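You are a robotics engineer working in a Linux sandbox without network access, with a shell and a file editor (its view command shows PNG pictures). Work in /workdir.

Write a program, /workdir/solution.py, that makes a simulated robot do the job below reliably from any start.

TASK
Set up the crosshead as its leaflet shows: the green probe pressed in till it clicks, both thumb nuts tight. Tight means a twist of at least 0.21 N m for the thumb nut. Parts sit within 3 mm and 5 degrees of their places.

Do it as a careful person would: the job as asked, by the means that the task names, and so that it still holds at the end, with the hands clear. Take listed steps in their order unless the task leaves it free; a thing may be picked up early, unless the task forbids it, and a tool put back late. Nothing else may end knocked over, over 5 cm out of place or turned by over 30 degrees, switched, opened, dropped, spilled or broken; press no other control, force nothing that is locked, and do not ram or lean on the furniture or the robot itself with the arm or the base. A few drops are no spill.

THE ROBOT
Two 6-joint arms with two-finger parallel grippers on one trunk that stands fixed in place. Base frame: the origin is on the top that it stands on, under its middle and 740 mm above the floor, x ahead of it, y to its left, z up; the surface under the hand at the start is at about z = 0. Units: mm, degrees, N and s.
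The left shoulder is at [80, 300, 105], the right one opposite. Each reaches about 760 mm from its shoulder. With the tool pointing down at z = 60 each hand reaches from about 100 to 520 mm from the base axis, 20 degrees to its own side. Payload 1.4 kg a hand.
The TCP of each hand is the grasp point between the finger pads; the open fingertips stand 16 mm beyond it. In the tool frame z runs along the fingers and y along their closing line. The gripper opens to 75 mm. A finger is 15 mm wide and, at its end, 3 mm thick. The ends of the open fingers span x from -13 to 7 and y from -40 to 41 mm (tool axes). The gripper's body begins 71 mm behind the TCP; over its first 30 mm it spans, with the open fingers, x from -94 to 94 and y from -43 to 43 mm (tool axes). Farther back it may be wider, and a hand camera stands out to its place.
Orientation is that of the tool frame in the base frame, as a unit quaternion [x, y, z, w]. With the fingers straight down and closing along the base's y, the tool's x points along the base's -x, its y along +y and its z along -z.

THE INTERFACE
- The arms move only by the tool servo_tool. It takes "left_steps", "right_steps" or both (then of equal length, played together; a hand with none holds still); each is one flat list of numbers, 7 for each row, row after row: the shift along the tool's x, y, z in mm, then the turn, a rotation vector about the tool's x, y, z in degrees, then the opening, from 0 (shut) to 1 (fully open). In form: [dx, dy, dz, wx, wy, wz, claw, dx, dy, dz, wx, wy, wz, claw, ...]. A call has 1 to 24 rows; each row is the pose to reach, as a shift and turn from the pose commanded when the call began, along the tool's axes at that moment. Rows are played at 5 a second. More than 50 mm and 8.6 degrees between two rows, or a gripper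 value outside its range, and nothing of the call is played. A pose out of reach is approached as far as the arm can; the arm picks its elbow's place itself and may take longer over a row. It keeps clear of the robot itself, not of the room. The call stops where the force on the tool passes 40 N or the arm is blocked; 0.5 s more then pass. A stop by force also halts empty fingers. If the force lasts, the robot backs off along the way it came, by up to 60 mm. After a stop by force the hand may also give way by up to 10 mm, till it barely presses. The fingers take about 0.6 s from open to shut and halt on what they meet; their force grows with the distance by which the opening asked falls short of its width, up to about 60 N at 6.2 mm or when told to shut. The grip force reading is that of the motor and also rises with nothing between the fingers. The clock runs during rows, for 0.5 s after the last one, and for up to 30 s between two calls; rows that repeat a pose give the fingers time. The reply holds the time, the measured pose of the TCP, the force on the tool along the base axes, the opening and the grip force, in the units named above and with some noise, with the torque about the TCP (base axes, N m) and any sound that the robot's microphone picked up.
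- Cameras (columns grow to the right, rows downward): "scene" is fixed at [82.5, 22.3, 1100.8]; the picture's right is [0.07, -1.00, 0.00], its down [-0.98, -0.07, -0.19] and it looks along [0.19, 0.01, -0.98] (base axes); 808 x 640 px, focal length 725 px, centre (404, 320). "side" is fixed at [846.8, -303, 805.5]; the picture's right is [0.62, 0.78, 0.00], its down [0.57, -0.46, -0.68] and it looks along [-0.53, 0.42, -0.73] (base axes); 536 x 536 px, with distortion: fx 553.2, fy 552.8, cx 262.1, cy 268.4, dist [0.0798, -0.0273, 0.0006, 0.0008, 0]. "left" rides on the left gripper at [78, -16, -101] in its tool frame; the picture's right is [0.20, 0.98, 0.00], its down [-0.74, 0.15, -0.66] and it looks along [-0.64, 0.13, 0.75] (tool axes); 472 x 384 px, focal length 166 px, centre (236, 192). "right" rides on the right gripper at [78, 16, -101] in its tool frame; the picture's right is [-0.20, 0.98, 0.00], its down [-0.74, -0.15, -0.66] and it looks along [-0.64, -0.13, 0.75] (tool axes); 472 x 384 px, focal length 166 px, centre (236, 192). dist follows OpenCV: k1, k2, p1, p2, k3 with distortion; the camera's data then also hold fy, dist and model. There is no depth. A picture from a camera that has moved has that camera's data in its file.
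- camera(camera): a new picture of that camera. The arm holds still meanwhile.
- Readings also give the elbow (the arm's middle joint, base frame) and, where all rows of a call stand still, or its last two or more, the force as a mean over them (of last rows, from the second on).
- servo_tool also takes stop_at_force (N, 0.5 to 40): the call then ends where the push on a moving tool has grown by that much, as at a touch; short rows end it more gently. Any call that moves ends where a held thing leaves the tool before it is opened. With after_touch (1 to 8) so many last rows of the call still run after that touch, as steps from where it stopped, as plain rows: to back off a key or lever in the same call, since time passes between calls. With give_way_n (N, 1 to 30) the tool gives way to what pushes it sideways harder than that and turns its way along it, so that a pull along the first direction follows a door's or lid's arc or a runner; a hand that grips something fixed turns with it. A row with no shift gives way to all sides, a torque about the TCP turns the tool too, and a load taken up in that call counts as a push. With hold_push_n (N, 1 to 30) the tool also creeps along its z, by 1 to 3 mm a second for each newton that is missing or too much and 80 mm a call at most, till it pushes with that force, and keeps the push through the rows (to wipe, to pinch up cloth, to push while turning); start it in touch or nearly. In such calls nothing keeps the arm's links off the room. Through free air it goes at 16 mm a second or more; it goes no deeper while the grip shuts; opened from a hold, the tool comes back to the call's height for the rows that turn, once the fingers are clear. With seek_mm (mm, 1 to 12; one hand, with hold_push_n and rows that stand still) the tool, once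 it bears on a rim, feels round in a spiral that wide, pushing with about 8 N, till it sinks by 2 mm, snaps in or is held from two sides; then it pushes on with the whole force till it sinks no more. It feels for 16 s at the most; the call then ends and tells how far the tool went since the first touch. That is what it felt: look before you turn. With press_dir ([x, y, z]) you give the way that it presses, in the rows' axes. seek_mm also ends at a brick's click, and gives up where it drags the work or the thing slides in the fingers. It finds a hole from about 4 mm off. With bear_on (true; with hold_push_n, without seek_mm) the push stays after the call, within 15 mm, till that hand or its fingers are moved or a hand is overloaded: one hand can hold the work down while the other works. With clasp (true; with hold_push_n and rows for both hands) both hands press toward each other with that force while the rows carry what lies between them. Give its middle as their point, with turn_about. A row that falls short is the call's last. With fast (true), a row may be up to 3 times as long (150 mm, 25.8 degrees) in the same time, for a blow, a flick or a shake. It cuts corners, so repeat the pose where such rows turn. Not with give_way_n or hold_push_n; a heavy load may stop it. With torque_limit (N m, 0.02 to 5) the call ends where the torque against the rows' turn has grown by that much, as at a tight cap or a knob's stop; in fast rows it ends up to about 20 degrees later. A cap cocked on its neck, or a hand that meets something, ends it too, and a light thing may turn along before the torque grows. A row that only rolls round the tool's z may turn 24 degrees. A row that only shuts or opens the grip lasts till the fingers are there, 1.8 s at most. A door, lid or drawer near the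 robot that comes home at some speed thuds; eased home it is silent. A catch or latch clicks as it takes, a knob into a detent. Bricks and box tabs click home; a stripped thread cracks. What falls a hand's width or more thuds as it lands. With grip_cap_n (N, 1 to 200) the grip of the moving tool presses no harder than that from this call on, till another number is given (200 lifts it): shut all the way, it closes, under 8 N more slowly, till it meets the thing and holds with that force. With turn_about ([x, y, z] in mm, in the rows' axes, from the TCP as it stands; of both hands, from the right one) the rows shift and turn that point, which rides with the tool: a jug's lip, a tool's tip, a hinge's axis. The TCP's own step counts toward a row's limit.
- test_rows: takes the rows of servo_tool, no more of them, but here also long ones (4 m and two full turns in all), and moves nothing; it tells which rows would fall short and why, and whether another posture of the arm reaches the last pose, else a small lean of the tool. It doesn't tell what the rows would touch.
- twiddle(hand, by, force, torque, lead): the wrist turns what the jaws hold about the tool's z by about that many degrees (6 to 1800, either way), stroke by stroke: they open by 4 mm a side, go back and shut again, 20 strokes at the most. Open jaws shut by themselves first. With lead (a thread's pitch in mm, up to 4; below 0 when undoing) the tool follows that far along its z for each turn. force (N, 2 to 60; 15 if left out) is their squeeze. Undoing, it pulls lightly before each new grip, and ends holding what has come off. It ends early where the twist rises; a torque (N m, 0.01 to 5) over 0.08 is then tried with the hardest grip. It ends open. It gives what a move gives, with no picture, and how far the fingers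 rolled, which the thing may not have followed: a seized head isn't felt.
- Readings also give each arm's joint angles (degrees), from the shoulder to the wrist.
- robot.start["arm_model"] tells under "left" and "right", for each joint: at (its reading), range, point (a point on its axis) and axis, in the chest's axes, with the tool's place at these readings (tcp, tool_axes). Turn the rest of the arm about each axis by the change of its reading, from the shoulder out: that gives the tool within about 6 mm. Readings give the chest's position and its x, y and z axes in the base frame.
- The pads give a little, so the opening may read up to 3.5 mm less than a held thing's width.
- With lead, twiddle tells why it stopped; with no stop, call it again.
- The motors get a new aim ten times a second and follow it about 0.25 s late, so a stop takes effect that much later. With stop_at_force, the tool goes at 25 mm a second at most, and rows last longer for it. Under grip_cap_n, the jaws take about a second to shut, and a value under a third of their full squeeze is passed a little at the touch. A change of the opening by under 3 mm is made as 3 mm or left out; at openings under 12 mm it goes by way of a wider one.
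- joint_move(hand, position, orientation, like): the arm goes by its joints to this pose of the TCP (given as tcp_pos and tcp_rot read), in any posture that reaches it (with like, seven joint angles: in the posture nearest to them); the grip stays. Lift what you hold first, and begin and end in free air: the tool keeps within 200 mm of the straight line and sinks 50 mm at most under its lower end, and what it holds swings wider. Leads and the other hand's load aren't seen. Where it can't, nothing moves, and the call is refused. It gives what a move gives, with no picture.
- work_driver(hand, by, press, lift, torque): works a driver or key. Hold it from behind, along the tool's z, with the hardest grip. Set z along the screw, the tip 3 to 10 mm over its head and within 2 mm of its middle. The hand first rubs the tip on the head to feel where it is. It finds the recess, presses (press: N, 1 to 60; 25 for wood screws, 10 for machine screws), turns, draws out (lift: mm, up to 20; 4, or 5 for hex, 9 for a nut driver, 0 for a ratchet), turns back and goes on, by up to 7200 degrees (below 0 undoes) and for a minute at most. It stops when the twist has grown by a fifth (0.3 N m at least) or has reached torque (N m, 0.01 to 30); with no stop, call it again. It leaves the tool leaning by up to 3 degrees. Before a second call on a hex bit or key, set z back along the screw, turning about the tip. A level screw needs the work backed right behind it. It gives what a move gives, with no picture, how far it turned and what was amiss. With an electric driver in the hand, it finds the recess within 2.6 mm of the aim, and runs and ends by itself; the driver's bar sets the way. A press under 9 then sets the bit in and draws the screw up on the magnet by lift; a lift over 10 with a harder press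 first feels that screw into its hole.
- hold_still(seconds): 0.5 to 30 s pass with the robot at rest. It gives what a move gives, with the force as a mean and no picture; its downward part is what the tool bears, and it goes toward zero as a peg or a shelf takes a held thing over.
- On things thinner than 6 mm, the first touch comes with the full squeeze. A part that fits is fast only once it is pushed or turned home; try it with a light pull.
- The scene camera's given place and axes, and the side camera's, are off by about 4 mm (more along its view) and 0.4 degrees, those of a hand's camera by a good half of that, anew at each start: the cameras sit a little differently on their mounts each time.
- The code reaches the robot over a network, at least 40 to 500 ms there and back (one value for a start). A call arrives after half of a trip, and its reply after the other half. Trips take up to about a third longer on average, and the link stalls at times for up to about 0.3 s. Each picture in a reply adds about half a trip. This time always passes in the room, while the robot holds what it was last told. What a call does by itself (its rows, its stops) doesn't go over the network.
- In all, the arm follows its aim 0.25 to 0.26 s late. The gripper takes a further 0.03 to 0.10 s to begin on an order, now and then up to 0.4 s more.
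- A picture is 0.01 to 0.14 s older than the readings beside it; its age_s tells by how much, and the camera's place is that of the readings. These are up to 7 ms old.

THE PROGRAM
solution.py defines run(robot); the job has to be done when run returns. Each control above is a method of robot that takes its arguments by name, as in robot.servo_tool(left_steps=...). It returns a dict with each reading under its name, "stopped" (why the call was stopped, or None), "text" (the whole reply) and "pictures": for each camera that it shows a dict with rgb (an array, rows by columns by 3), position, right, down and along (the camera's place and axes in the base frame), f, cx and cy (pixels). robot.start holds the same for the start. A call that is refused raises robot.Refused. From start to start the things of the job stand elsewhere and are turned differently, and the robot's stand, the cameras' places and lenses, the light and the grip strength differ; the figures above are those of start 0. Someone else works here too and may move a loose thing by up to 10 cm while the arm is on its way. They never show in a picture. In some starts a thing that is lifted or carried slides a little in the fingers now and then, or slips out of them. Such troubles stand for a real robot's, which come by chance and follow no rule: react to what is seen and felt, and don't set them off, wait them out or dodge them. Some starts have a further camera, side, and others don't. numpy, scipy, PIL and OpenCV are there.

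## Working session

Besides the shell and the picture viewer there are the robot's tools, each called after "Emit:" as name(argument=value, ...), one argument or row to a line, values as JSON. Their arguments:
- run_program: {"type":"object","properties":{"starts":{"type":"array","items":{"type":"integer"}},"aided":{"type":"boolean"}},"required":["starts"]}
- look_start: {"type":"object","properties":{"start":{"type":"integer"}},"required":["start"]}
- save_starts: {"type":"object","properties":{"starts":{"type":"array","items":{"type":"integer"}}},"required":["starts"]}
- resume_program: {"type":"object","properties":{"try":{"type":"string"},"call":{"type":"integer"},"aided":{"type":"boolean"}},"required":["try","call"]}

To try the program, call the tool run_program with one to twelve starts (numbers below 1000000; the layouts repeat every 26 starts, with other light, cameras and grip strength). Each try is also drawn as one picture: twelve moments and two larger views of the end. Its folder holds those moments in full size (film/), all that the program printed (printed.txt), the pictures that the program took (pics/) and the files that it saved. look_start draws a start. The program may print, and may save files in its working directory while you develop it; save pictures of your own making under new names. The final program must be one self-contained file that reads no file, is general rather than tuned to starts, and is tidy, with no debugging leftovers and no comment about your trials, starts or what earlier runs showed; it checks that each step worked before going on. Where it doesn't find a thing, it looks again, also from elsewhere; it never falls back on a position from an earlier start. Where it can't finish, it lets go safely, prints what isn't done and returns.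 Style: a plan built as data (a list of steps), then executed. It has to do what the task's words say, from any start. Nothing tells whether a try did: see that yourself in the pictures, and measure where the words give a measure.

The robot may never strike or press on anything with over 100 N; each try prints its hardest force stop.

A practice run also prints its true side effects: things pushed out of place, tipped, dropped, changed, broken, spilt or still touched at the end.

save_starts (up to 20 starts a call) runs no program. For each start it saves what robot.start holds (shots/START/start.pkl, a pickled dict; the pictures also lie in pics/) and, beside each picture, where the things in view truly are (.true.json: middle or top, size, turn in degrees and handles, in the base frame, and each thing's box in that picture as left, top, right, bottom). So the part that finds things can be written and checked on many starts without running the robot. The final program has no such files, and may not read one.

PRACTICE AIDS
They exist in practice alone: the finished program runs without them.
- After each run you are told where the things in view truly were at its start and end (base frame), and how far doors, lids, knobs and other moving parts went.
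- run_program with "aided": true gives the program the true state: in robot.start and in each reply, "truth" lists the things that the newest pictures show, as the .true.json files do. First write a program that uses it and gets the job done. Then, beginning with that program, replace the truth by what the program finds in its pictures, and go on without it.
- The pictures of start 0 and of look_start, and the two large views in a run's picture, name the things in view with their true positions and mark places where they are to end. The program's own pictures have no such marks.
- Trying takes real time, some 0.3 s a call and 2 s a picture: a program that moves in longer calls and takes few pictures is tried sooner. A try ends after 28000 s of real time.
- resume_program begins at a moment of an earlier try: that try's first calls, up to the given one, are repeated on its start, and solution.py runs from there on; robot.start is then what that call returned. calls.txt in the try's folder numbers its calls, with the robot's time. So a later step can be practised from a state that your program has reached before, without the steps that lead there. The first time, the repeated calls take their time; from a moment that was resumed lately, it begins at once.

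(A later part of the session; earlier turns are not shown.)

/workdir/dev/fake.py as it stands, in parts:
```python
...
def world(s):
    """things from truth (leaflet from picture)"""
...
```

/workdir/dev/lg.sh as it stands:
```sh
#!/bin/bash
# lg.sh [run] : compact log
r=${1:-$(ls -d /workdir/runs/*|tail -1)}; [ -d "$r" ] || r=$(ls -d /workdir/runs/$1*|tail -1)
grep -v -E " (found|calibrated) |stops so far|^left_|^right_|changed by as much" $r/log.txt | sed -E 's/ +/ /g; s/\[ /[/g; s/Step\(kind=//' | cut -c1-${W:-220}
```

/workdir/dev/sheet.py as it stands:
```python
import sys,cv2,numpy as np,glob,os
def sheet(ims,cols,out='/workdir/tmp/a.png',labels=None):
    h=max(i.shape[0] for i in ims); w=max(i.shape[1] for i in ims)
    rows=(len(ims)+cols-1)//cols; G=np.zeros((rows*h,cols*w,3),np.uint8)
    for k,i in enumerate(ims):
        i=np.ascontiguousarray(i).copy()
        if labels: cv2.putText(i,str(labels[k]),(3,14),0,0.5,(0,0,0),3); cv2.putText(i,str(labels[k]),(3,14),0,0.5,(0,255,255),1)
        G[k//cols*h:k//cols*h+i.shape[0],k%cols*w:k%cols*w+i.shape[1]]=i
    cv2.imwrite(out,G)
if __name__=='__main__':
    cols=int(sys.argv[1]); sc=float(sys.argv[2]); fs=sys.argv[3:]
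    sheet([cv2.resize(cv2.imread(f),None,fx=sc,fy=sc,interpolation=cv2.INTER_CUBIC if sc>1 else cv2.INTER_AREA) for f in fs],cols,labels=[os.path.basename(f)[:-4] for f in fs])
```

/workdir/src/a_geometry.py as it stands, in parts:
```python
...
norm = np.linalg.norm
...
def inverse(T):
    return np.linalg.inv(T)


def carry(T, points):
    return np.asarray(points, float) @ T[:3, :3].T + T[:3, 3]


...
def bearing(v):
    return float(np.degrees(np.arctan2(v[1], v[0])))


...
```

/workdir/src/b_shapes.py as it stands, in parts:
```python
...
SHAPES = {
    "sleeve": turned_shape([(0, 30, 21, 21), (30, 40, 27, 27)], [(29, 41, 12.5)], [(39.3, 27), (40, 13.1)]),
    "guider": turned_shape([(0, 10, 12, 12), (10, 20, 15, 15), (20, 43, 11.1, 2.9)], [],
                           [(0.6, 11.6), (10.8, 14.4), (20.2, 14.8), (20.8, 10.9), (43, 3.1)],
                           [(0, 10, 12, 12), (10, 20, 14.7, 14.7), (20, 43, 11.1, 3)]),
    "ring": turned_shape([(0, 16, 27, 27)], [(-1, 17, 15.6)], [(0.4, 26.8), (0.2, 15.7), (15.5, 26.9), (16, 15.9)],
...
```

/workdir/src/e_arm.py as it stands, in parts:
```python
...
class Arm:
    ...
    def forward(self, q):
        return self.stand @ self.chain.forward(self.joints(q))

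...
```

Emit:
run_program(
  starts=[6,12,13,14,18,19],
  aided=true,
)

```text
start 6: the program ran to its end; ended at 174 s after 70 calls; force stops 0; side effects: none; picture: runs/031_start6/film.png
truly, at the start (base frame, mm): flow sleeve middle [278.0, -59.0, 20.0], turned 22.0 degrees; brass guider middle [164.0, -105.0, 22.0], turned -130.0 degrees; melt ring middle [413.0, -1.0, 8.0], turned 141.0 degrees; die carrier middle [379.0, 172.0, 11.0], turned 48.0 degrees; nosed die middle [346.0, 58.0, 13.0], turned 62.0 degrees; clamp plate middle [259.0, -361.0, 5.0], turned 22.0 degrees; thrust collar middle [386.0, -341.0, 5.0], turned -93.0 degrees; thrust collar middle [497.0, -43.0, 5.0], turned -73.0 degrees; cartridge heater middle [462.0, -250.0, 29.0], turned -135.0 degrees; cartridge heater middle [487.0, -122.0, 29.0], turned -105.0 degrees; cartridge heater middle [660.0, -359.0, 29.0], turned -143.0 degrees; cartridge heater middle [386.0, -406.0, 29.0], turned 83.0 degrees; thumb nut middle [759.0, -179.0, 7.0], turned -142.0 degrees; thumb nut middle [719.0, -416.0, 7.0], turned 29.0 degrees; heat probe middle [548.0, -166.0, 45.0], turned -45.0 degrees; tooling clipboard middle [244.0, 392.0, 6.0], turned -38.0 degrees
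truly, at the end (base frame, mm): flow sleeve middle [278.0, -59.0, 20.0], turned 22.0 degrees; brass guider middle [164.0, -105.0, 22.0], turned -130.0 degrees; melt ring middle [413.0, -1.0, 8.0], turned 141.0 degrees; die carrier middle [379.0, 172.0, 11.0], turned 48.0 degrees; nosed die middle [346.0, 58.0, 13.0], turned 62.0 degrees; clamp plate middle [259.0, -361.0, 5.0], turned 22.0 degrees; thrust collar middle [386.0, -341.0, 5.0], turned -93.0 degrees; thrust collar middle [497.0, -43.0, 5.0], turned -73.0 degrees; cartridge heater middle [462.0, -250.0, 29.0], turned -135.0 degrees; cartridge heater middle [487.0, -122.0, 29.0], turned -105.0 degrees; cartridge heater middle [660.0, -359.0, 29.0], turned -143.0 degrees; cartridge heater middle [386.0, -406.0, 29.0], turned 83.0 degrees; thumb nut middle [759.0, -179.0, 7.0], turned -142.0 degrees; thumb nut middle [853.0, -302.0, 7.0], turned -115.0 degrees; heat probe middle [548.0, -166.0, 45.0], turned -45.0 degrees

start 12: the program ran to its end; ended at 81 s after 39 calls; force stops 7, the hardest at 44 N; side effects: none; picture: runs/031_start12/film.png
truly, at the start (base frame, mm): flow sleeve middle [473.0, 325.0, 20.0], turned 110.0 degrees; brass guider middle [154.0, 217.0, 22.0], turned -103.0 degrees; melt ring middle [199.0, 312.0, 8.0], turned -151.0 degrees; die carrier middle [462.0, 522.0, 11.0], turned 112.0 degrees; nosed die middle [258.0, 406.0, 13.0], turned 127.0 degrees; clamp plate middle [451.0, 214.0, 5.0], turned -90.0 degrees; thrust collar middle [219.0, 33.0, 5.0], turned 138.0 degrees; thrust collar middle [289.0, -110.0, 5.0], turned -133.0 degrees; cartridge heater middle [359.0, 13.0, 29.0], turned -159.0 degrees; cartridge heater middle [222.0,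 129.0, 29.0], turned 144.0 degrees; cartridge heater middle [454.0, -137.0, 29.0], turned -154.0 degrees; cartridge heater middle [395.0, 52.0, 29.0], turned 2.0 degrees; thumb nut middle [534.0, 243.0, 7.0], turned 169.0 degrees; thumb nut middle [547.0, 115.0, 7.0], turned -16.0 degrees; heat probe middle [470.0, 95.0, 45.0], turned -90.0 degrees; crosshead leaflet middle [679.0, 225.0, 133.0], turned -90.0 degrees
truly, at the end (base frame, mm): flow sleeve middle [473.0, 325.0, 20.0], turned 110.0 degrees; brass guider middle [154.0, 217.0, 22.0], turned -103.0 degrees; melt ring middle [199.0, 312.0, 8.0], turned -151.0 degrees; die carrier middle [462.0, 522.0, 11.0], turned 112.0 degrees; nosed die middle [258.0, 406.0, 13.0], turned 127.0 degrees; clamp plate middle [451.0, 214.0, 5.0], turned -90.0 degrees; thrust collar middle [219.0, 33.0, 5.0], turned 138.0 degrees; thrust collar middle [289.0, -110.0, 5.0], turned -133.0 degrees; cartridge heater middle [359.0, 13.0, 29.0], turned -159.0 degrees; cartridge heater middle [222.0, 129.0, 29.0], turned 144.0 degrees; cartridge heater middle [454.0, -137.0, 29.0], turned -154.0 degrees; cartridge heater middle [395.0, 52.0, 29.0], turned 2.0 degrees; thumb nut middle [534.0, 243.0, 7.0], turned 169.0 degrees; thumb nut middle [547.0, 115.0, 7.0], turned -16.0 degrees; heat probe middle [470.0, 95.0, 45.0], turned -90.0 degrees

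start 13: the program ran to its end; ended at 100 s after 38 calls; force stops 0; side effects: none; picture: runs/031_start13/film.png
truly, at the start (base frame, mm): flow sleeve middle [233.0, -155.0, 20.0], turned -114.0 degrees; brass guider middle [132.0, 81.0, 22.0], turned 146.0 degrees; melt ring middle [140.0, -20.0, 8.0], turned 116.0 degrees; die carrier middle [213.0, 194.0, 11.0], turned 178.0 degrees; nosed die middle [205.0, 120.0, 13.0], turned -56.0 degrees; clamp plate middle [667.0, 35.0, 5.0], turned -7.0 degrees; thrust collar middle [359.0, -112.0, 5.0], turned 93.0 degrees; thrust collar middle [376.0, 148.0, 5.0], turned 19.0 degrees; cartridge heater middle [491.0, -47.0, 29.0], turned 109.0 degrees; cartridge heater middle [288.0, 247.0, 29.0], turned -133.0 degrees; cartridge heater middle [661.0, 284.0, 29.0], turned -143.0 degrees; cartridge heater middle [784.0, 238.0, 29.0], turned -40.0 degrees; thumb nut middle [463.0, -155.0, 7.0], turned -62.0 degrees; thumb nut middle [466.0, -93.0, 7.0], turned -150.0 degrees; heat probe middle [505.0, 170.0, 45.0], turned 0.0 degrees; crosshead leaflet middle [409.0, 381.0, 133.0], turned 1.0 degrees
truly, at the end (base frame, mm): flow sleeve middle [233.0, -155.0, 20.0], turned -114.0 degrees; brass guider middle [132.0, 81.0, 22.0], turned 146.0 degrees; melt ring middle [140.0, -20.0, 8.0], turned 116.0 degrees; die carrier middle [213.0, 194.0, 11.0], turned 178.0 degrees; nosed die middle [205.0, 120.0, 13.0], turned -56.0 degrees; clamp plate middle [667.0, 35.0, 5.0], turned -7.0 degrees; thrust collar middle [359.0, -112.0, 5.0], turned 93.0 degrees; thrust collar middle [376.0, 148.0, 5.0], turned 19.0 degrees; cartridge heater middle [491.0, -47.0, 29.0], turned 109.0 degrees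; cartridge heater middle [288.0, 247.0, 29.0], turned -133.0 degrees; cartridge heater middle [661.0, 284.0, 29.0], turned -143.0 degrees; cartridge heater middle [784.0, 238.0, 29.0], turned -40.0 degrees; thumb nut middle [463.0, -155.0, 7.0], turned -62.0 degrees; thumb nut middle [466.0, -93.0, 7.0], turned -150.0 degrees; heat probe middle [505.0, 170.0, 45.0], turned 0.0 degrees; tooling clipboard middle [-105.0, 350.0, 6.0], turned 7.0 degrees

start 14: the program ran to its end; ended at 260 s after 106 calls; force stops 0; side effects: none; picture: runs/031_start14/film.png
truly, at the start (base frame, mm): flow sleeve middle [295.0, -17.0, 20.0], turned 119.0 degrees; brass guider middle [432.0, -279.0, 22.0], turned 151.0 degrees; melt ring middle [415.0, -56.0, 8.0], turned 131.0 degrees; die carrier middle [175.0, -89.0, 11.0], turned 118.0 degrees; nosed die middle [275.0, 85.0, 13.0], turned -7.0 degrees; clamp plate middle [188.0, -228.0, 5.0], turned -141.0 degrees; thrust collar middle [462.0, -423.0, 5.0], turned 121.0 degrees; thrust collar middle [559.0, -103.0, 5.0], turned 36.0 degrees; cartridge heater middle [482.0, -263.0, 29.0], turned 32.0 degrees; cartridge heater middle [350.0, -311.0, 29.0], turned -4.0 degrees; cartridge heater middle [567.0, -364.0, 29.0], turned 95.0 degrees; cartridge heater middle [765.0, -161.0, 29.0], turned 108.0 degrees; thumb nut middle [463.0, -107.0, 7.0], turned 41.0 degrees; thumb nut middle [616.0, -143.0, 7.0], turned -91.0 degrees; heat probe middle [548.0, -166.0, 45.0], turned -45.0 degrees; tooling clipboard middle [244.0, 392.0, 6.0], turned -38.0 degrees
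truly, at the end (base frame, mm): flow sleeve middle [295.0, -17.0, 20.0], turned 119.0 degrees; brass guider middle [432.0, -279.0, 22.0], turned 151.0 degrees; melt ring middle [415.0, -56.0, 8.0], turned 131.0 degrees; die carrier middle [175.0, -89.0, 11.0], turned 118.0 degrees; nosed die middle [275.0, 85.0, 13.0], turned -7.0 degrees; clamp plate middle [227.0, -394.0, 5.0], turned -161.0 degrees; thrust collar middle [462.0, -423.0, 5.0], turned 121.0 degrees; thrust collar middle [559.0, -103.0, 5.0], turned 36.0 degrees; cartridge heater middle [482.0, -263.0, 29.0], turned 32.0 degrees; cartridge heater middle [350.0, -311.0, 29.0], turned -4.0 degrees; cartridge heater middle [567.0, -364.0, 29.0], turned 95.0 degrees; cartridge heater middle [812.0, -142.0, 7.0], turned 15.0 degrees; thumb nut middle [463.0, -107.0, 7.0], turned 41.0 degrees; thumb nut middle [616.0, -143.0, 7.0], turned -91.0 degrees; heat probe middle [548.0, -166.0, 45.0], turned -45.0 degrees

start 18: the program ran to its end; ended at 150 s after 81 calls; force stops 0; side effects: none; picture: runs/031_start18/film.png
truly, at the start (base frame, mm): flow sleeve middle [152.0, 72.0, 20.0], turned 133.0 degrees; brass guider middle [482.0, -45.0, 22.0], turned 157.0 degrees; melt ring middle [176.0, -43.0, 8.0], turned 8.0 degrees; die carrier middle [431.0, 38.0, 11.0], turned -169.0 degrees; nosed die middle [583.0, 110.0, 13.0], turned 9.0 degrees; clamp plate middle [160.0, -194.0, 5.0], turned 68.0 degrees; thrust collar middle [243.0, -340.0, 5.0], turned 119.0 degrees; thrust collar middle [529.0, -199.0, 5.0], turned 89.0 degrees; cartridge heater middle [290.0, -495.0, 29.0], turned 15.0 degrees; cartridge heater middle [392.0, -338.0, 29.0], turned 173.0 degrees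; cartridge heater middle [114.0, -136.0, 7.0], turned -178.0 degrees; cartridge heater middle [611.0, -468.0, 29.0], turned 24.0 degrees; thumb nut middle [437.0, -200.0, 7.0], turned 87.0 degrees; thumb nut middle [519.0, -296.0, 7.0], turned 8.0 degrees; heat probe middle [470.0, -305.0, 45.0], turned -90.0 degrees; tooling clipboard middle [650.0, 305.0, 6.0], turned -83.0 degrees
truly, at the end (base frame, mm): flow sleeve middle [152.0, 72.0, 20.0], turned 133.0 degrees; brass guider middle [482.0, -45.0, 22.0], turned 157.0 degrees; melt ring middle [176.0, -43.0, 8.0], turned 8.0 degrees; die carrier middle [431.0, 38.0, 11.0], turned -169.0 degrees; nosed die middle [583.0, 110.0, 13.0], turned 9.0 degrees; clamp plate middle [160.0, -194.0, 5.0], turned 68.0 degrees; thrust collar middle [243.0, -340.0, 5.0], turned 119.0 degrees; thrust collar middle [529.0, -199.0, 5.0], turned 89.0 degrees; cartridge heater middle [290.0, -495.0, 29.0], turned 15.0 degrees; cartridge heater middle [392.0, -338.0, 29.0], turned 173.0 degrees; cartridge heater middle [318.0, 13.0, 7.0], turned -31.0 degrees; cartridge heater middle [611.0, -468.0, 29.0], turned 24.0 degrees; thumb nut middle [437.0, -200.0, 7.0], turned 87.0 degrees; thumb nut middle [519.0, -296.0, 7.0], turned 8.0 degrees; heat probe middle [470.0, -305.0, 45.0], turned -90.0 degrees

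start 19: the program ran to its end; ended at 236 s after 89 calls; force stops 2, the hardest at 48 N; side effects: none; picture: runs/031_start19/film.png
truly, at the start (base frame, mm): flow sleeve middle [277.0, 608.0, 20.0], turned 95.0 degrees; brass guider middle [441.0, 282.0, 22.0], turned -78.0 degrees; melt ring middle [414.0, 410.0, 8.0], turned 46.0 degrees; die carrier middle [184.0, 351.0, 11.0], turned -156.0 degrees; nosed die middle [431.0, 495.0, 13.0], turned -80.0 degrees; clamp plate middle [318.0, 23.0, 5.0], turned 21.0 degrees; thrust collar middle [327.0, -120.0, 5.0], turned 97.0 degrees; thrust collar middle [480.0, 209.0, 5.0], turned 140.0 degrees; cartridge heater middle [499.0, -130.0, 29.0], turned -94.0 degrees; cartridge heater middle [408.0, 67.0, 29.0], turned -56.0 degrees; cartridge heater middle [226.0, 19.0, 29.0], turned 116.0 degrees; cartridge heater middle [439.0, 194.0, 29.0], turned 98.0 degrees; thumb nut middle [682.0, 22.0, 7.0], turned -31.0 degrees; thumb nut middle [565.0, -14.0, 7.0], turned -114.0 degrees; heat probe middle [470.0, 95.0, 45.0], turned -90.0 degrees; crosshead leaflet middle [653.0, 283.0, 133.0], turned -93.0 degrees
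truly, at the end (base frame, mm): flow sleeve middle [277.0, 608.0, 20.0], turned 95.0 degrees; brass guider middle [441.0, 282.0, 22.0], turned -78.0 degrees; melt ring middle [414.0, 410.0, 8.0], turned 46.0 degrees; die carrier middle [184.0, 351.0, 11.0], turned -156.0 degrees; nosed die middle [431.0, 495.0, 13.0], turned -80.0 degrees; clamp plate middle [318.0, 23.0, 5.0], turned 21.0 degrees; thrust collar middle [327.0, -120.0, 5.0], turned 97.0 degrees; thrust collar middle [480.0, 209.0, 5.0], turned 140.0 degrees; cartridge heater middle [499.0, -130.0, 29.0], turned -94.0 degrees; cartridge heater middle [408.0, 67.0, 29.0], turned -56.0 degrees; cartridge heater middle [226.0, 19.0, 29.0], turned 116.0 degrees; cartridge heater middle [439.0, 194.0, 29.0], turned 98.0 degrees; thumb nut middle [682.0, 22.0, 7.0], turned -31.0 degrees; thumb nut middle [163.0, 123.0, 7.0], turned -22.0 degrees; heat probe middle [470.0, 95.0, 45.0], turned -90.0 degrees
```

```bash
cd /workdir; for s in 6 12 13; do echo == $s; W=200 dev/lg.sh 031_start$s | grep -v -E "swept|STATE" | tail -60; done
```

```text
== 6
5 t16 TRUTH thumb nut [719. -416. 7.] 0
5 t16 TRUTH heat probe [548. -166. 45.] 0
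5 t16 block [0.90 0.59 0.87 0.60] [1.00 0.00 0.00 0.08]
5 t16 rack 1.02 [612.28 -239.66] 44.00
5 t16 leaflet 1.10 [562.54 -27.38] 42.00
9 t27 TRUTH crosshead leaflet [631. 45. 133.] 0
9 t27 #1 locate block agree 0.97 n 159
11 t31 #2 locate block agree 0.97 n 267
13 t33 #3 locate block agree 0.97 n 255
15 t36 #4 locate block agree 0.95 n 255
17 t39 #5 locate block agree 0.93 n 189
19 t41 #6 locate block agree 0.91 n 258
24 t58 #7 locate block agree 0.99 n 173
26 t61 #8 locate block agree 0.94 n 241
28 t63 #9 locate block agree 0.94 n 248
30 t66 #10 locate block agree 0.98 n 233
32 t68 #11 locate block agree 0.83 n 232
34 t70 #12 locate block agree 0.84 n 240
34 t70 PART heater [385.85 -414. 0. ] 4.18
34 t70 PART heater [461.92 -257.19 0. ] 4.87
34 t70 PART heater [486.36 -129.43 0. ] 6.76
34 t70 PART heater [653.94 -366.5 -0. ] 13.00
35 t70 PART plate [259.14 -370.3 -0. ] 7.59
35 t70 PART nut [721.06 -423.62 0. ] None
35 t70 hold nut right 19.11 tilt 50 [-0.64 0. 9.71] -5 bank 0.17
40 t95 TRUTH copper paste tin [923. -202. 30.] 0
40 t95 #13 locate nut agree 0.95 n 66
40 t95 sighted nut [718.12 -420.25 -2.25] [714.41 -418.69 -0. ] 0.97
42 t97 TRUTH die polish tin [979. -301. 18.] 0
42 t97 #14 locate nut agree 0.94 n 70
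42 t97 sighted nut [716.61 -421.47 0.4 ] [717.5 -421.62 -0. ] 0.95
46 t101 at grasp [0.41 0.63 -0.35 -0.06 0.01 -0.13] [-3.6 1.2 0.1]
47 t103 shut 26.90 53.70 [1.81 0.14 0.38 -0.03 0.32 -0.15] [-1.48 0.3 -0.1 ]
49 t104 TRUTH thumb nut [718. -416. 23.] 17
49 t104 #15 grip nut agree 0.51 n 61
49 t104 #16 slid nut agree 0.83 n 38
49 t104 TROUBLE no place to set the nut down
50 t108 TROUBLE no place to set the nut down
51 t112 TROUBLE no place to set the nut down
52 t116 TROUBLE no place to set the nut down
53 t120 TROUBLE no place to set the nut down
54 t123 TROUBLE no place to set the nut down
55 t126 TROUBLE no place to set the nut down
55 t126 RESULT no place to set the nut down
55 t126 PART nut [759.71 -186.45 -0. ] None
55 t126 rake right 27.28 [0.86 0.22 -0.46] [0.82 0.06 -0.57] [0.77 -0.01 -0.64] [0.26 0.58 0.77] [inf 27.28 31.77 inf]
56 t137 KEY servo_tool heard thud
57 t137 TRUTH thumb nut [853. -302. 7.] 180
57 t137 #17 locate nut agree 0.75 n 66
57 t137 sighted nut [756.48 -182.95 -1.36] [754.74 -182.41 -0. ] 0.76
59 t139 #18 locate nut agree 0.25 n 63
59 t139 TROUBLE the nut is not where it was seen
64 t151 TROUBLE the nut is out of reach
65 t151 TROUBLE the nut is out of reach
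66 t151 TROUBLE the nut is out of reach
67 t151 TROUBLE the nut is out of reach
68 t151 TROUBLE the nut is out of reach
69 t151 TROUBLE the nut is out of reach
69 t151 RESULT the nut is out of reach
70 t151 END real 237
== 12
0 t0 unfold [40.00 40.00 40.00]
2 t9 unfold [40.00 40.00 40.00]
5 t16 TRUTH flow sleeve [473. 325. 20.] 0
5 t16 TRUTH brass guider [154. 217. 22.] 0
5 t16 TRUTH melt ring [199. 312. 8.] 0
5 t16 TRUTH die carrier [462. 522. 11.] 0
5 t16 TRUTH nosed die [258. 406. 13.] 0
5 t16 TRUTH clamp plate [451. 214. 5.] 0
5 t16 TRUTH thrust collar [219. 33. 5.] 0
5 t16 TRUTH thrust collar [289. -110. 5.] 0
5 t16 TRUTH cartridge heater [359. 13. 29.] 0
5 t16 TRUTH cartridge heater [222. 129. 29.] 0
5 t16 TRUTH cartridge heater [454. -137. 29.] 0
5 t16 TRUTH cartridge heater [395. 52. 29.] 0
5 t16 TRUTH thumb nut [534. 243. 7.] 0
5 t16 TRUTH thumb nut [547. 115. 7.] 0
5 t16 TRUTH heat probe [470. 95. 45.] 0
5 t16 block [0.88 0.64 0.85 0.66] [1.00 0.85 0.00 0.80]
5 t16 rack 1.02 [464.36 4.89] 0.00
5 t16 leaflet 1.11 [575.25 227.6 ] 0.00
7 t24 STOPPED stopped in row 8 (right hand): the force on the tool passed its limit at 41 N (the readings are from after the stop); the commanded pose is now the measured one
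7 t24 TROUBLE the right arm fell short: stopped in row 8 (right hand): the force on the tool passed its limit at 41 N (the readings are from after the stop); the commanded pose is now the measured one
9 t27 anchor [-102.61 -1.92 49.52 82.84 109.2 5.8 ] [-0.06 0.09 0.37 -0.27 0.13 -0.02]
10 t28 anchored [-102.93 -2.07 50.26 82.39 109.03 5.66] clock: 27.7
13 t35 STOPPED stopped in row 9 (right hand): the force on the tool passed its limit at 44 N (the readings are from after the stop); the commanded pose is now the measured one
13 t35 TROUBLE the right arm fell short: stopped in row 9 (right hand): the force on the tool passed its limit at 44 N (the readings are from after the stop); the commanded pose is now the measured on
15 t38 anchor [-104.67 -1.2 48.86 84.56 112.5 5.4 ] [0.06 -0.01 0.09 -0.15 0.31 0.1 ]
16 t39 anchored [-104.74 -1.23 49.06 84.38 112.51 5.37] clock: 38.6
19 t45 STOPPED stopped in row 9 (right hand): the force on the tool passed its limit at 42 N (the readings are from after the stop); the commanded pose is now the measured one
19 t45 TROUBLE the right arm fell short: stopped in row 9 (right hand): the force on the tool passed its limit at 42 N (the readings are from after the stop); the commanded pose is now the measured on
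21 t48 anchor [-100.34 -1.97 49.18 84.36 108.79 5.11] [0.12 -0.19 -0.35 0.12 0.48 0.16]
22 t49 anchored [-100.01 -1.99 49.12 84.4 109.42 5.32] clock: 49.0
25 t56 STOPPED stopped in row 8 (right hand): the force on the tool passed its limit at 41 N (the readings are from after the stop); the commanded pose is now the measured one
25 t56 TROUBLE the right arm fell short: stopped in row 8 (right hand): the force on the tool passed its limit at 41 N (the readings are from after the stop); the commanded pose is now the measured on
27 t59 anchor [-101.67 -2.4 50.12 82.36 109.71 5.56] [0.1 -0.15 -0.27 0.03 0.3 0.24]
28 t60 anchored [-101.68 -2.4 49.88 82.51 109.79 5.78] clock: 59.9
31 t67 STOPPED stopped in row 8 (right hand): the force on the tool passed its limit at 41 N (the readings are from after the stop); the commanded pose is now the measured one
31 t67 TROUBLE the right arm fell short: stopped in row 8 (right hand): the force on the tool passed its limit at 41 N (the readings are from after the stop); the commanded pose is now the measured on
33 t70 anchor [-101.41 -4.16 52.73 80.41 109.4 4.85] [0.08 -0.25 -0.33 0.22 0.45 0.36]
34 t71 anchored [-101.4 -4.59 53.08 80.22 109.79 5.22] clock: 71.2
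35 t74 STOPPED stopped in row 9 (right hand): the force on the tool passed its limit at 40 N (the readings are from after the stop); the commanded pose is now the measured one
35 t74 TROUBLE the right arm fell short: stopped in row 9 (right hand): the force on the tool passed its limit at 40 N (the readings are from after the stop); the commanded pose is now the measured on
35 t74 anchor [-118.43 0.11 53.68 80.8 89.19 -0.74] [0.08 -0.25 -0.33 0.22 0.45 0.36]
36 t74 anchored [-118.37 0.32 52.9 81.28 89.5 -0.49] clock: 74.4
39 t81 STOPPED stopped in row 9 (right hand): the force on the tool passed its limit at 41 N (the readings are from after the stop); the commanded pose is now the measured one
39 t81 TROUBLE the right arm fell short: stopped in row 9 (right hand): the force on the tool passed its limit at 41 N (the readings are from after the stop); the commanded pose is now the measured on
39 t81 END real 95
== 13
0 t0 unfold [14.51 40.00 -19.17]
2 t8 unfold [40.00 40.00 40.00]
5 t16 TRUTH flow sleeve [233. -155. 20.] 0
5 t16 TRUTH brass guider [132. 81. 22.] 0
5 t16 TRUTH melt ring [140. -20. 8.] 0
5 t16 TRUTH die carrier [213. 194. 11.] 0
5 t16 TRUTH nosed die [205. 120. 13.] 0
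5 t16 TRUTH clamp plate [667. 35. 5.] 0
5 t16 TRUTH thrust collar [359. -112. 5.] 0
5 t16 TRUTH thrust collar [376. 148. 5.] 0
5 t16 TRUTH cartridge heater [491. -47. 29.] 0
5 t16 TRUTH cartridge heater [288. 247. 29.] 0
5 t16 TRUTH cartridge heater [661. 284. 29.] 0
5 t16 TRUTH cartridge heater [784. 238. 29.] 0
5 t16 TRUTH thumb nut [463. -155. 7.] 0
5 t16 TRUTH thumb nut [466. -93. 7.] 0
5 t16 TRUTH heat probe [505. 170. 45.] 0
5 t16 TRUTH tooling clipboard [-105. 350. 6.] 0
5 t16 block [0.88 0.61 0.84 0.60] [1.00 0.83 0.00 0.90]
5 t16 rack 1.02 [600.48 165.26] 92.00
5 t16 leaflet 1.10 [413.2 276.46] 93.00
9 t29 #1 locate block agree 0.89 n 242
11 t34 #2 locate block agree 0.99 n 192
13 t37 #3 locate block agree 0.98 n 246
15 t41 TRUTH crosshead leaflet [409. 381. 133.] 0
15 t41 #4 locate block agree 0.91 n 247
17 t44 #5 locate block agree 0.82 n 208
19 t47 #6 locate block agree 0.95 n 215
24 t65 #7 locate block agree 0.96 n 225
26 t70 #8 locate block agree 0.97 n 221
28 t73 #9 locate block agree 0.90 n 244
30 t77 #10 locate block agree 0.96 n 186
32 t80 #11 locate block agree 0.88 n 163
34 t83 #12 locate block agree 0.91 n 228
34 t83 PART heater [497.16 -54.12 0. ] 5.90
34 t83 PART heater [665.51 276.89 -0. ] 5.69
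34 t83 PART heater [789.06 232.21 -0. ] 14.64
35 t83 PART heater [295.97 233.65 0. ] 4.79
35 t83 PART plate [673.39 28.51 0. ] 14.51
35 t83 PART nut [472.54 -100.76 -0. ] 4.06
35 t83 PART nut [469.64 -162.77 -0. ] 3.92
38 t100 END real 109
```

View /workdir/runs/031_start12/film.png

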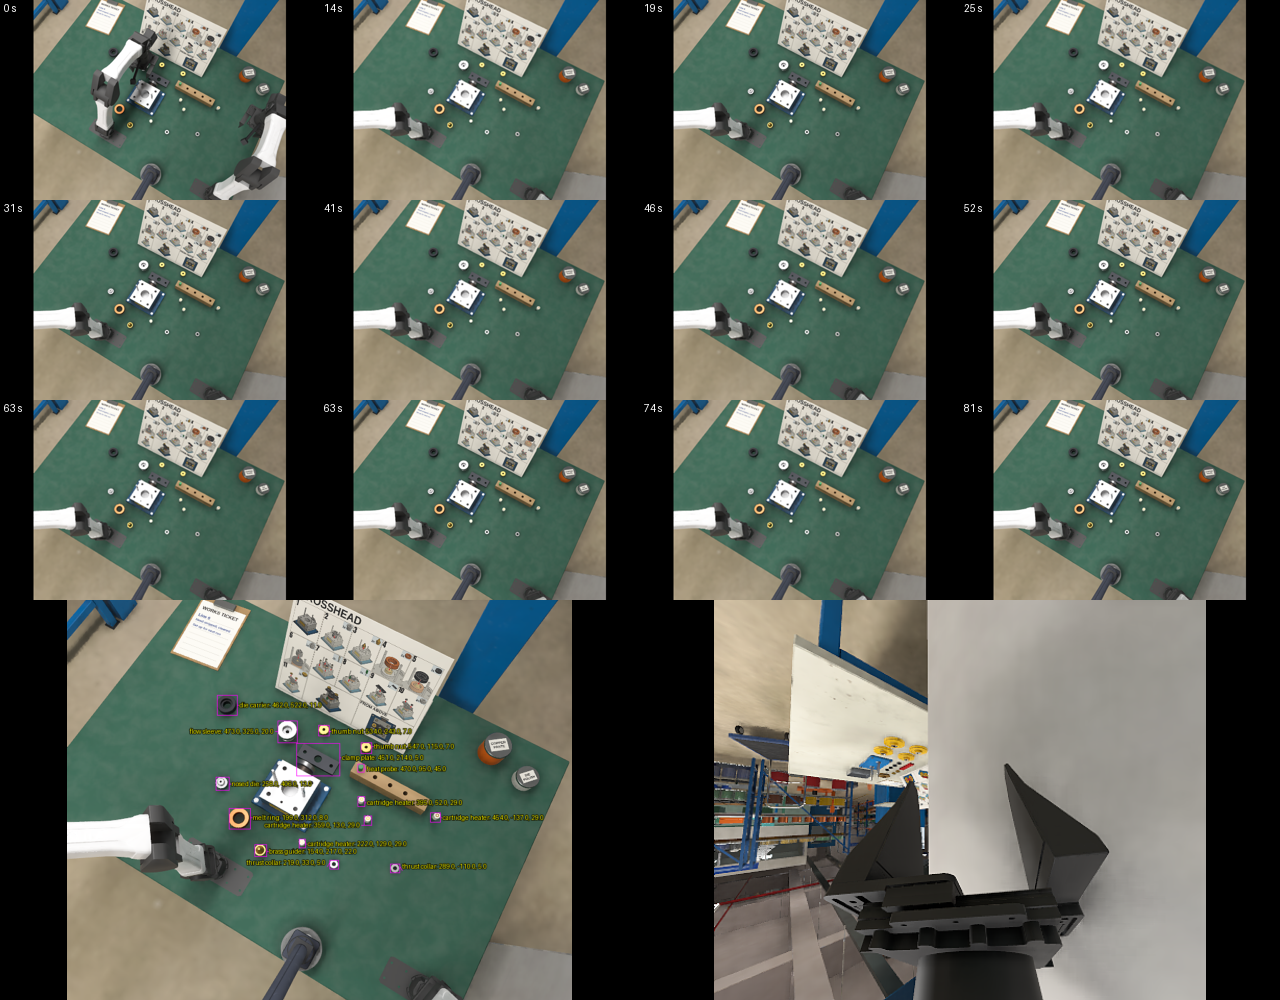

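```bash
cd /workdir; head -40 runs/031_start12/log.txt | grep -v TRUTH | cut -c1-250; for s in 14 18 19; do echo == $s; W=200 dev/lg.sh 031_start$s | grep -v -E "swept|STATE|locate block|^5 " | tail -70; done
```

```text
0 t0 STATE 0 call 0
0 t0 unfold [40.00 40.00 40.00]
2 t9 swept left [-129.88   -1.27   56.93   79.14   90.01   -0.12] [-0.32  1.07 -2.13  1.06  0.19 -0.08] [ 2.38 -1.96 -1.49] False
2 t9 unfold [40.00 40.00 40.00]
4 t16 swept right [-129.89   -0.15   54.38   80.45   89.78    0.04] [-0.31 -0.05  0.42 -0.65  0.42  0.16] [2.35 0.84 3.01] False
4 t16 STATE 1 call 4
5 t16 block [0.88 0.64 0.85 0.66] [1.00 0.85 0.00 0.80]
5 t16 rack 1.02 [464.36   4.89] 0.00
5 t16 leaflet 1.11 [575.25 227.6 ] 0.00
5 t16 STATE 2 call 5
6 t16 found 15 of 15 ('carrier', 1.12, [452.0, 520.0]) ('guider', 1.06, [147.0, 215.0]) ('sleeve', 1.06, [464.0, 323.0]) ('die', 1.04, [250.0, 403.0]) ('heater', 1.04, [216.0, 128.0]) ('nut', 1.04, [539.0, 115.0]) ('heater', 1.04, [352.0, 13.0]) ('co
6 t16 STATE 3 call 6
7 t24 STOPPED stopped in row 8 (right hand): the force on the tool passed its limit at 41 N (the readings are from after the stop); the commanded pose is now the measured one
7 t24 swept right [-102.96   -2.22   56.68   85.62  112.2     8.87] [-0.06  0.09  0.37 -0.27  0.13 -0.02] [-379.95 -727.68  149.51] False
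7 t24 TROUBLE the right arm fell short: stopped in row 8 (right hand): the force on the tool passed its limit at 41 N (the readings are from after the stop); the commanded pose is now the measured one
9 t27 anchor [-102.61   -1.92   49.52   82.84  109.2     5.8 ] [-0.06  0.09  0.37 -0.27  0.13 -0.02]
10 t28 anchored [-102.93   -2.07   50.26   82.39  109.03    5.66] clock: 27.7
left_tcp_pos: [-146.7, 547.1, 357.4]
left_tcp_rot: [0.835, -0.391, -0.35, -0.162]
left_c
11 t30 swept right [-130.2     0.16   55.47   79.81   89.71   -0.21] [-0.06  0.13  0.1  -0.28  0.23 -0.01] [-1.19 -0.72 -2.95] False
12 t30 found 15 of 15 ('carrier', 1.11, [452.0, 520.0]) ('guider', 1.06, [147.0, 215.0]) ('sleeve', 1.06, [464.0, 323.0]) ('die', 1.04, [250.0, 403.0]) ('heater', 1.04, [216.0, 128.0]) ('nut', 1.04, [539.0, 115.0]) ('heater', 1.04, [352.0, 13.0]) ('c
13 t35 STOPPED stopped in row 9 (right hand): the force on the tool passed its limit at 44 N (the readings are from after the stop); the commanded pose is now the measured one
13 t35 swept right [-98.45  -1.5   54.84  87.81 110.75   6.09] [ 0.06 -0.01  0.09 -0.15  0.31  0.1 ] [-355.92 -732.44  150.04] False
13 t35 TROUBLE the right arm fell short: stopped in row 9 (right hand): the force on the tool passed its limit at 44 N (the readings are from after the stop); the commanded pose is now the measured one
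== 14
0 t0 unfold [39.70 40.00 31.21]
2 t9 unfold [40.00 40.00 40.00]
9 t28 TRUTH crosshead leaflet [569. 115. 133.] 0
34 t77 PART heater [343.78 -308.84 0. ] 3.45
34 t77 PART heater [476.3 -261.56 -0. ] 4.38
34 t77 PART heater [560.68 -363.26 -0. ] 13.13
34 t77 PART heater [760.07 -160.56 0. ] None
34 t77 hold heater right 19.05 tilt 60 [-0.5 0. 44.76] -15 bank 0.34
39 t106 TRUTH copper paste tin [923. -202. 30.] 0
39 t106 #13 locate heater agree 0.89 n 174
39 t106 sighted heater [759.33 -154.51 -0.74] [757.4 -153.53 -0. ] 0.80
41 t108 #14 locate heater agree 0.64 n 162
41 t108 sighted heater [753.61 -154.71 2.09] [756.46 -156.11 0. ] 0.76
45 t114 at grasp [-0.05 -0.51 -0.07 -0.04 -0. 0.04] [-1.5 -0.8 0.1]
46 t115 shut 0.00 38.10 [-4.14 1.44 -0.97 -0.37 -0.76 0.15] [-0.05 0.09 -0.25]
46 t115 TROUBLE the fingers missed the heater
51 t127 TRUTH cartridge heater [812. -142. 7.] 85
51 t127 TROUBLE the heater is out of reach
52 t127 TROUBLE the heater is out of reach
53 t127 TROUBLE the heater is out of reach
54 t127 TROUBLE the heater is out of reach
55 t127 TROUBLE the heater is out of reach
56 t127 TROUBLE the heater is out of reach
56 t127 RESULT the heater is out of reach
56 t127 PART plate [182.52 -225.9 -0. ] None
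57 t127 hold plate left 26.66 tilt -22 [-38.92 0. 4.87] 39 bank -0.00
60 t177 #15 locate plate agree 0.86 n 111
60 t177 sighted plate [182.07 -225.21 1. ] [182.23 -225.35 0. ] 0.88
62 t180 #16 locate plate agree 0.93 n 118
62 t180 sighted plate [182.63 -226.19 0.92] [182.67 -226.02 0. ] 0.80
67 t186 at grasp [1.21 -0.59 -1.4 0.5 0.2 0.25] [1.6 -4.4 1.2]
68 t188 shut 41.80 53.10 [1.09 0.13 -0.59 0.14 0.28 0.14] [1.13 -1.23 0.45]
70 t189 TRUTH clamp plate [186. -221. 11.] 3
70 t189 #17 grip plate agree 0.68 n 88
70 t189 set down [130. 120. 0.] 0.00 [7.57]
72 t194 TRUTH clamp plate [143. 111. 25.] 2
72 t194 TRUTH tooling clipboard [244. 392. 6.] 0
72 t194 #18 grip plate agree 0.81 n 106
80 t204 hold plate right 7.56 tilt 20 [-0.94 0. 3.88] 0 -45 bank 0.00
85 t224 TRUTH clamp plate [138. 113. 5.] 0
85 t224 #19 locate plate agree 0.89 n 107
85 t224 sighted plate [130.74 115.57 -0.41] [130.54 115.6 -0. ] 0.86
87 t226 #20 locate plate agree 0.79 n 141
87 t226 sighted plate [131.28 115.65 -0.12] [131.19 115.68 -0. ] 0.79
90 t230 at grasp [-0.1 0.09 -1.47 -0.38 -0. 0.02] [0. -0.7 1.3]
91 t232 shut 41.60 53.60 [0.53 0.18 -1.17 -0.34 -0. 0.02] [0.39 -0.61 0.83]
93 t233 TRUTH clamp plate [137. 109. 19.] 2
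93 t233 #21 grip plate agree 0.78 n 106
93 t233 set down [220. -390. 0.] 20.00 [0]
96 t242 TRUTH clamp plate [224. -391. 23.] 1
96 t242 #22 grip plate agree 0.72 n 109
103 t252 RESULT None
103 t252 PART nut [458.27 -105.78 -0. ] 3.98
103 t252 PART nut [610.88 -142.7 -0. ] 11.16
106 t259 TRUTH clamp plate [227. -394. 5.] 0
106 t259 END real 291
== 18
0 t0 unfold [40.00 40.00 40.00]
2 t8 unfold [40.00 40.00 40.00]
10 t27 TRUTH crosshead leaflet [679. -175. 133.] 0
35 t71 PART heater [108.42 -121.88 4.6 ] None
35 t71 hold heater left 5.92 tilt 125 [0.57 0. 44.51] -90 bank 0.00
37 t80 #13 locate heater agree 0.70 n 160
37 t80 sighted heater [108.96 -121.05 2.6 ] [109.57 -116.96 4.6 ] 0.67
39 t83 #14 locate heater agree 0.61 n 158
39 t83 sighted heater [108.97 -122. 2.81] [108.09 -117.81 4.6 ] 0.60
42 t86 at grasp [-0.96 0.13 -0.59 -0.17 0.18 -0.11] [-0.4 0. 1.6]
43 t87 shut 14.30 59.90 [-0.35 1.01 0.07 0.07 -0.16 -0.27] [-0.02 -1.13 1.03]
45 t88 TRUTH cartridge heater [115. -134. 35.] 86
45 t88 #15 grip heater agree 0.60 n 135
45 t88 #16 slid heater agree 0.61 n 126
45 t88 set down [227.78 71.36 4.6 ] 40.00 [99 99 24.91 12.55 18.25 18.12 99 17.65 99 99 11.22 10.25 9.03 99 99 15.98 9.11 99 99 9.15 99 12.32 9.28 12.30 99 99 99 10.72 99]
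48 t103 TRUTH cartridge heater [257. 100. 37.] 86
48 t103 TRUTH tooling clipboard [650. 305. 6.] 0
48 t103 #17 grip heater agree 0.56 n 136
48 t103 #18 slid heater agree 0.40 n 131
57 t114 hold heater left 9.02 tilt 65 [-0.42 0. 44.98] 40 -90 bank 0.00
59 t117 TRUTH cartridge heater [257. 103. 7.] 85
59 t117 #19 locate heater agree 0.69 n 168
59 t117 sighted heater [223.42 72.13 5.62] [223.07 72.18 4.6 ] 0.69
61 t119 #20 locate heater agree 0.73 n 150
61 t119 sighted heater [224.23 71.5 5.8 ] [224.23 71.54 4.6 ] 0.72
67 t125 at grasp [-0.68 -0.45 0.12 0. -0.09 -0.22] [0.8 -0.9 0.9]
68 t126 shut 14.60 60.20 [-0.49 0.03 -0.05 -0.18 -0.09 -0.25] [-0.83 0.37 -0.31]
70 t127 TRUTH cartridge heater [257. 103. 38.] 85
70 t127 #21 grip heater agree 0.59 n 126
70 t127 #22 slid heater agree 0.69 n 128
70 t127 set down [295.5 -25.11 4.6 ] 60.00 [0]
72 t131 TRUTH cartridge heater [315. 13. 41.] 86
72 t131 #23 grip heater agree 0.53 n 126
72 t131 #24 slid heater agree 0.59 n 129
78 t139 RESULT None
78 t139 PART heater [388.83 -354.21 0. ] 3.55
78 t139 PART heater [286.27 -514.5 0. ] 3.47
78 t139 PART heater [558.7 21.81 0. ] 8.07
78 t139 PART plate [154.16 -208.94 0. ] 11.90
78 t139 PART nut [516.69 -311.23 -0. ] 6.75
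78 t139 PART nut [433.36 -214.35 -0. ] 7.69
81 t150 TRUTH cartridge heater [318. 13. 7.] 85
81 t150 END real 180
== 19
0 t0 unfold [40.00 40.00 40.00]
2 t9 unfold [40.00 40.00 40.00]
7 t28 STOPPED stopped in row 16 (right hand): the force on the tool passed its limit at 40 N (the readings are from after the stop); the commanded pose is now the measured one
7 t28 TROUBLE the right arm fell short: stopped in row 16 (right hand): the force on the tool passed its limit at 40 N (the readings are from after the stop); the commanded pose is now the measured on
9 t31 anchor [-56.5 7.96 43.79 80.89 98.19 7.08] [0.09 -0.08 0.34 -0.06 -0.11 0.2 ]
10 t32 anchored [-56.22 7.92 44.15 80.81 98.42 7.18] clock: 32.5
15 t50 TRUTH crosshead leaflet [653. 283. 133.] 0
25 t68 TROUBLE the right hand's camera does not find the block
57 t145 PART heater [226.64 18.07 0. ] 3.30
57 t145 PART heater [408.7 66.32 0. ] 4.16
57 t145 PART heater [439.02 192.88 0. ] 3.80
57 t145 PART heater [499.71 -130.45 -0. ] 13.03
57 t145 PART plate [318.69 21.6 -0. ] 8.15
57 t145 PART nut [565.4 -14.94 -0. ] 14.74
57 t145 PART nut [682.11 21.9 -0. ] None
57 t145 rake right 6.55 [0.79 0.41 -0.46] [0.79 0.41 -0.46] [0.77 0.4 -0.5 ] [0.13 0.63 0.77] [inf inf inf inf inf 6.55 7.85 8.22 9.35 9.88]
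60 t176 STOPPED stopped in row 8 (right hand): the force on the tool passed its limit at 48 N (the readings are from after the stop); the commanded pose is now the measured one
60 t176 TROUBLE the right arm fell short: stopped in row 8 (right hand): the force on the tool passed its limit at 48 N (the readings are from after the stop); the commanded pose is now the measured o
62 t179 anchor [-113.69 2.55 48.7 79.86 103.1 15.11] [0.22 0.07 -0.15 -0.21 0.3 0.15]
63 t180 anchored [-113.67 2.85 48.03 79.98 103.16 15.14] clock: 180.5
65 t183 hold nut left 14.77 tilt 48 [-0.68 0. 9.56] -85 -10 bank -0.00
68 t197 #19 locate nut agree 0.95 n 66
68 t197 sighted nut [563.24 -13.96 -0.39] [562.91 -13.29 -0. ] 0.97
70 t200 TRUTH copper paste tin [710. -195. 30.] 0
70 t200 #20 locate nut agree 0.56 n 65
70 t200 sighted nut [563.58 -16.28 0.18] [564.01 -14.88 0. ] 0.69
75 t207 at grasp [0.89 -0.64 0.72 0.21 -0.09 0.22] [-1.7 0.8 -1.3]
76 t208 shut 26.70 55.70 [-1.38 0.54 -1.48 0.03 -0.13 0.23] [-1.16 0.7 -0.07]
78 t210 TRUTH thumb nut [565. -16. 33.] 1
78 t210 #21 grip nut agree 0.53 n 60
78 t210 #22 slid nut agree 0.50 n 41
78 t210 set down [160. 120. 0.] 0.00 [0]
80 t216 TRUTH thumb nut [161. 122. 29.] 1
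80 t216 #23 grip nut agree 0.81 n 62
86 t226 RESULT None
89 t235 TRUTH thumb nut [163. 123. 7.] 0
89 t235 END real 247
```

```bash
cd /workdir/dev; cat > t30.py <<'EOF'
from t6 import *
seen={}
for s in range(26):
    things,arms=world(s); B=things[0].T; Bi=inverse(B)
    key=tuple(np.round(Bi[:2,3]/10)*10)+(round(bearing(Bi[:,0])),)
    P=np.array([t.place for t in things if t.kind in SHAPES])
    seen.setdefault(key,[]).append(s)
    loc=carry(Bi,P); print(s,key,'R',carry(Bi,(60,-300,0))[:2].round(),'L',carry(Bi,(60,300,0))[:2].round(),'parts',loc.min(0)[:2].round(),loc.max(0)[:2].round(),'maxd',norm(loc[:,:2],axis=1).max().round(),'minx',P[:,0].min())
print(seen); print(arms[0].chain.low,arms[0].chain.high)
for s,q in ((12,[-102.96,-2.22,56.68,85.62,112.2,8.87]),(19,[-56.5,7.96,43.79,80.89,98.19,7.08]),(19,[-113.69,2.55,48.7,79.86,103.1,15.11])):
    things,arms=world(s); T=arms[1].forward(np.array(q)); print(T[:3,3],carry(inverse(things[0].T)@T,[(0,40,16),(0,-40,16)]))
EOF
python t30.py
```

```text
0 (np.float64(-320.0), np.float64(-120.0), 0) R [-265. -425.] L [-265.  175.] parts [-179. -441.] [227. 313.] maxd 453.0 minx 146.0
1 (np.float64(-320.0), np.float64(-120.0), 0) R [-265. -425.] L [-265.  175.] parts [-174. -388.] [215. 294.] maxd 388.0 minx 151.0
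2 (np.float64(-320.0), np.float64(-120.0), 0) R [-265. -425.] L [-265.  175.] parts [-237. -365.] [210. 337.] maxd 397.0 minx 88.0
3 (np.float64(-320.0), np.float64(-80.0), 0) R [-265. -375.] L [-265.  225.] parts [-200. -382.] [277. 205.] maxd 411.0 minx 125.0
4 (np.float64(-320.0), np.float64(180.0), 0) R [-265. -125.] L [-265.  475.] parts [-186. -387.] [217. 304.] maxd 420.0 minx 139.0
5 (np.float64(-70.0), np.float64(-380.0), 45) R [ 180. -545.] L [-245. -121.] parts [-170. -429.] [263. 395.] maxd 469.0 minx 149.0
6 (np.float64(-130.0), np.float64(370.0), -45) R [-295.  120.] L [129. 545.] parts [-197. -428.] [285. 229.] maxd 437.0 minx 164.0
7 (np.float64(-70.0), np.float64(-380.0), 45) R [ 180. -545.] L [-245. -121.] parts [-175. -342.] [279. 314.] maxd 409.0 minx 81.0
8 (np.float64(-320.0), np.float64(-220.0), 0) R [-265. -525.] L [-265.   75.] parts [-159. -345.] [210. 330.] maxd 346.0 minx 166.0
9 (np.float64(-320.0), np.float64(-120.0), 0) R [-265. -425.] L [-265.  175.] parts [-190. -397.] [255. 335.] maxd 407.0 minx 135.0
10 (np.float64(-130.0), np.float64(370.0), -45) R [-295.  120.] L [129. 545.] parts [-197. -385.] [207. 197.] maxd 389.0 minx 178.0
11 (np.float64(-320.0), np.float64(180.0), 0) R [-265. -125.] L [-265.  475.] parts [-181. -267.] [294. 361.] maxd 367.0 minx 144.0
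12 (np.float64(-320.0), np.float64(-220.0), 0) R [-265. -525.] L [-265.   75.] parts [-171. -362.] [222. 297.] maxd 384.0 minx 154.0
13 (np.float64(-30.0), np.float64(380.0), -90) R [-325.  315.] L [275. 315.] parts [-180. -409.] [259. 243.] maxd 461.0 minx 132.0
14 (np.float64(-130.0), np.float64(370.0), -45) R [-295.  120.] L [129. 545.] parts [-153. -283.] [302. 241.] maxd 412.0 minx 175.0
15 (np.float64(-320.0), np.float64(-120.0), 0) R [-265. -425.] L [-265.  175.] parts [-226. -370.] [299. 190.] maxd 464.0 minx 99.0
16 (np.float64(-320.0), np.float64(-120.0), 0) R [-265. -425.] L [-265.  175.] parts [-225. -304.] [206. 264.] maxd 367.0 minx 100.0
17 (np.float64(-320.0), np.float64(-220.0), 0) R [-265. -525.] L [-265.   75.] parts [-152. -395.] [294. 312.] maxd 396.0 minx 173.0
lying [114.0, -136.0, 7.0] [[   0.03   -0.99    0.1 ]
 [ 105.42 -120.63    4.6 ]]
18 (np.float64(-320.0), np.float64(180.0), 0) R [-265. -125.] L [-265.  475.] parts [-220. -320.] [286. 285.] maxd 409.0 minx 105.41606575451125
19 (np.float64(-320.0), np.float64(-220.0), 0) R [-265. -525.] L [-265.   75.] parts [-141. -355.] [357. 383.] maxd 411.0 minx 184.0
20 (np.float64(-130.0), np.float64(370.0), -45) R [-295.  120.] L [129. 545.] parts [-204. -376.] [145. 286.] maxd 379.0 minx 84.0
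21 (np.float64(-320.0), np.float64(180.0), 0) R [-265. -125.] L [-265.  475.] parts [-180. -408.] [207. 372.] maxd 411.0 minx 145.0
22 (np.float64(-320.0), np.float64(-120.0), 0) R [-265. -425.] L [-265.  175.] parts [-141. -425.] [221. 335.] maxd 430.0 minx 184.0
23 (np.float64(-320.0), np.float64(-220.0), 0) R [-265. -525.] L [-265.   75.] parts [-129. -385.] [237. 259.] maxd 428.0 minx 196.0
24 (np.float64(-320.0), np.float64(-220.0), 0) R [-265. -525.] L [-265.   75.] parts [-169. -368.] [222. 399.] maxd 401.0 minx 156.0
25 (np.float64(-320.0), np.float64(-220.0), 0) R [-265. -525.] L [-265.   75.] parts [-121. -363.] [224. 287.] maxd 380.0 minx 204.0
{(np.float64(-320.0), np.float64(-120.0), 0): [0, 1, 2, 9, 15, 16, 22], (np.float64(-320.0), np.float64(-80.0), 0): [3], (np.float64(-320.0), np.float64(180.0), 0): [4, 11, 18, 21], (np.float64(-70.0), np.float64(-380.0), 45): [5, 7], (np.float64(-130.0), np.float64(370.0), -45): [6, 10, 14, 20], (np.float64(-320.0), np.float64(-220.0), 0): [8, 12, 17, 19, 23, 24, 25], (np.float64(-30.0), np.float64(380.0), -90): [13]}
[-148.  -88.    2.  -88.    2. -118.] [173. 118. 175.  88. 178. 118.]
[ -59.11 -568.69  356.71] [[-359.55 -823.8   338.1 ]
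 [-424.62 -779.59  352.66]]
[ 242.83 -608.9   372.4 ] [[ -40.7  -829.42  361.6 ]
 [-114.47 -860.38  361.85]]
[ -99.21 -598.01  381.68] [[-403.14 -859.74  373.74]
 [-461.33 -805.03  369.25]]
```

```bash
cd /workdir/dev; python sheet.py 3 0.7 ../shots/5/pics/000_scene.png ../shots/13/pics/000_scene.png ../shots/4/pics/000_scene.png ../shots/5/pics/000_side.png ../shots/13/pics/000_side.png ../shots/10/pics/000_side.png
```

```text
(no output)
```

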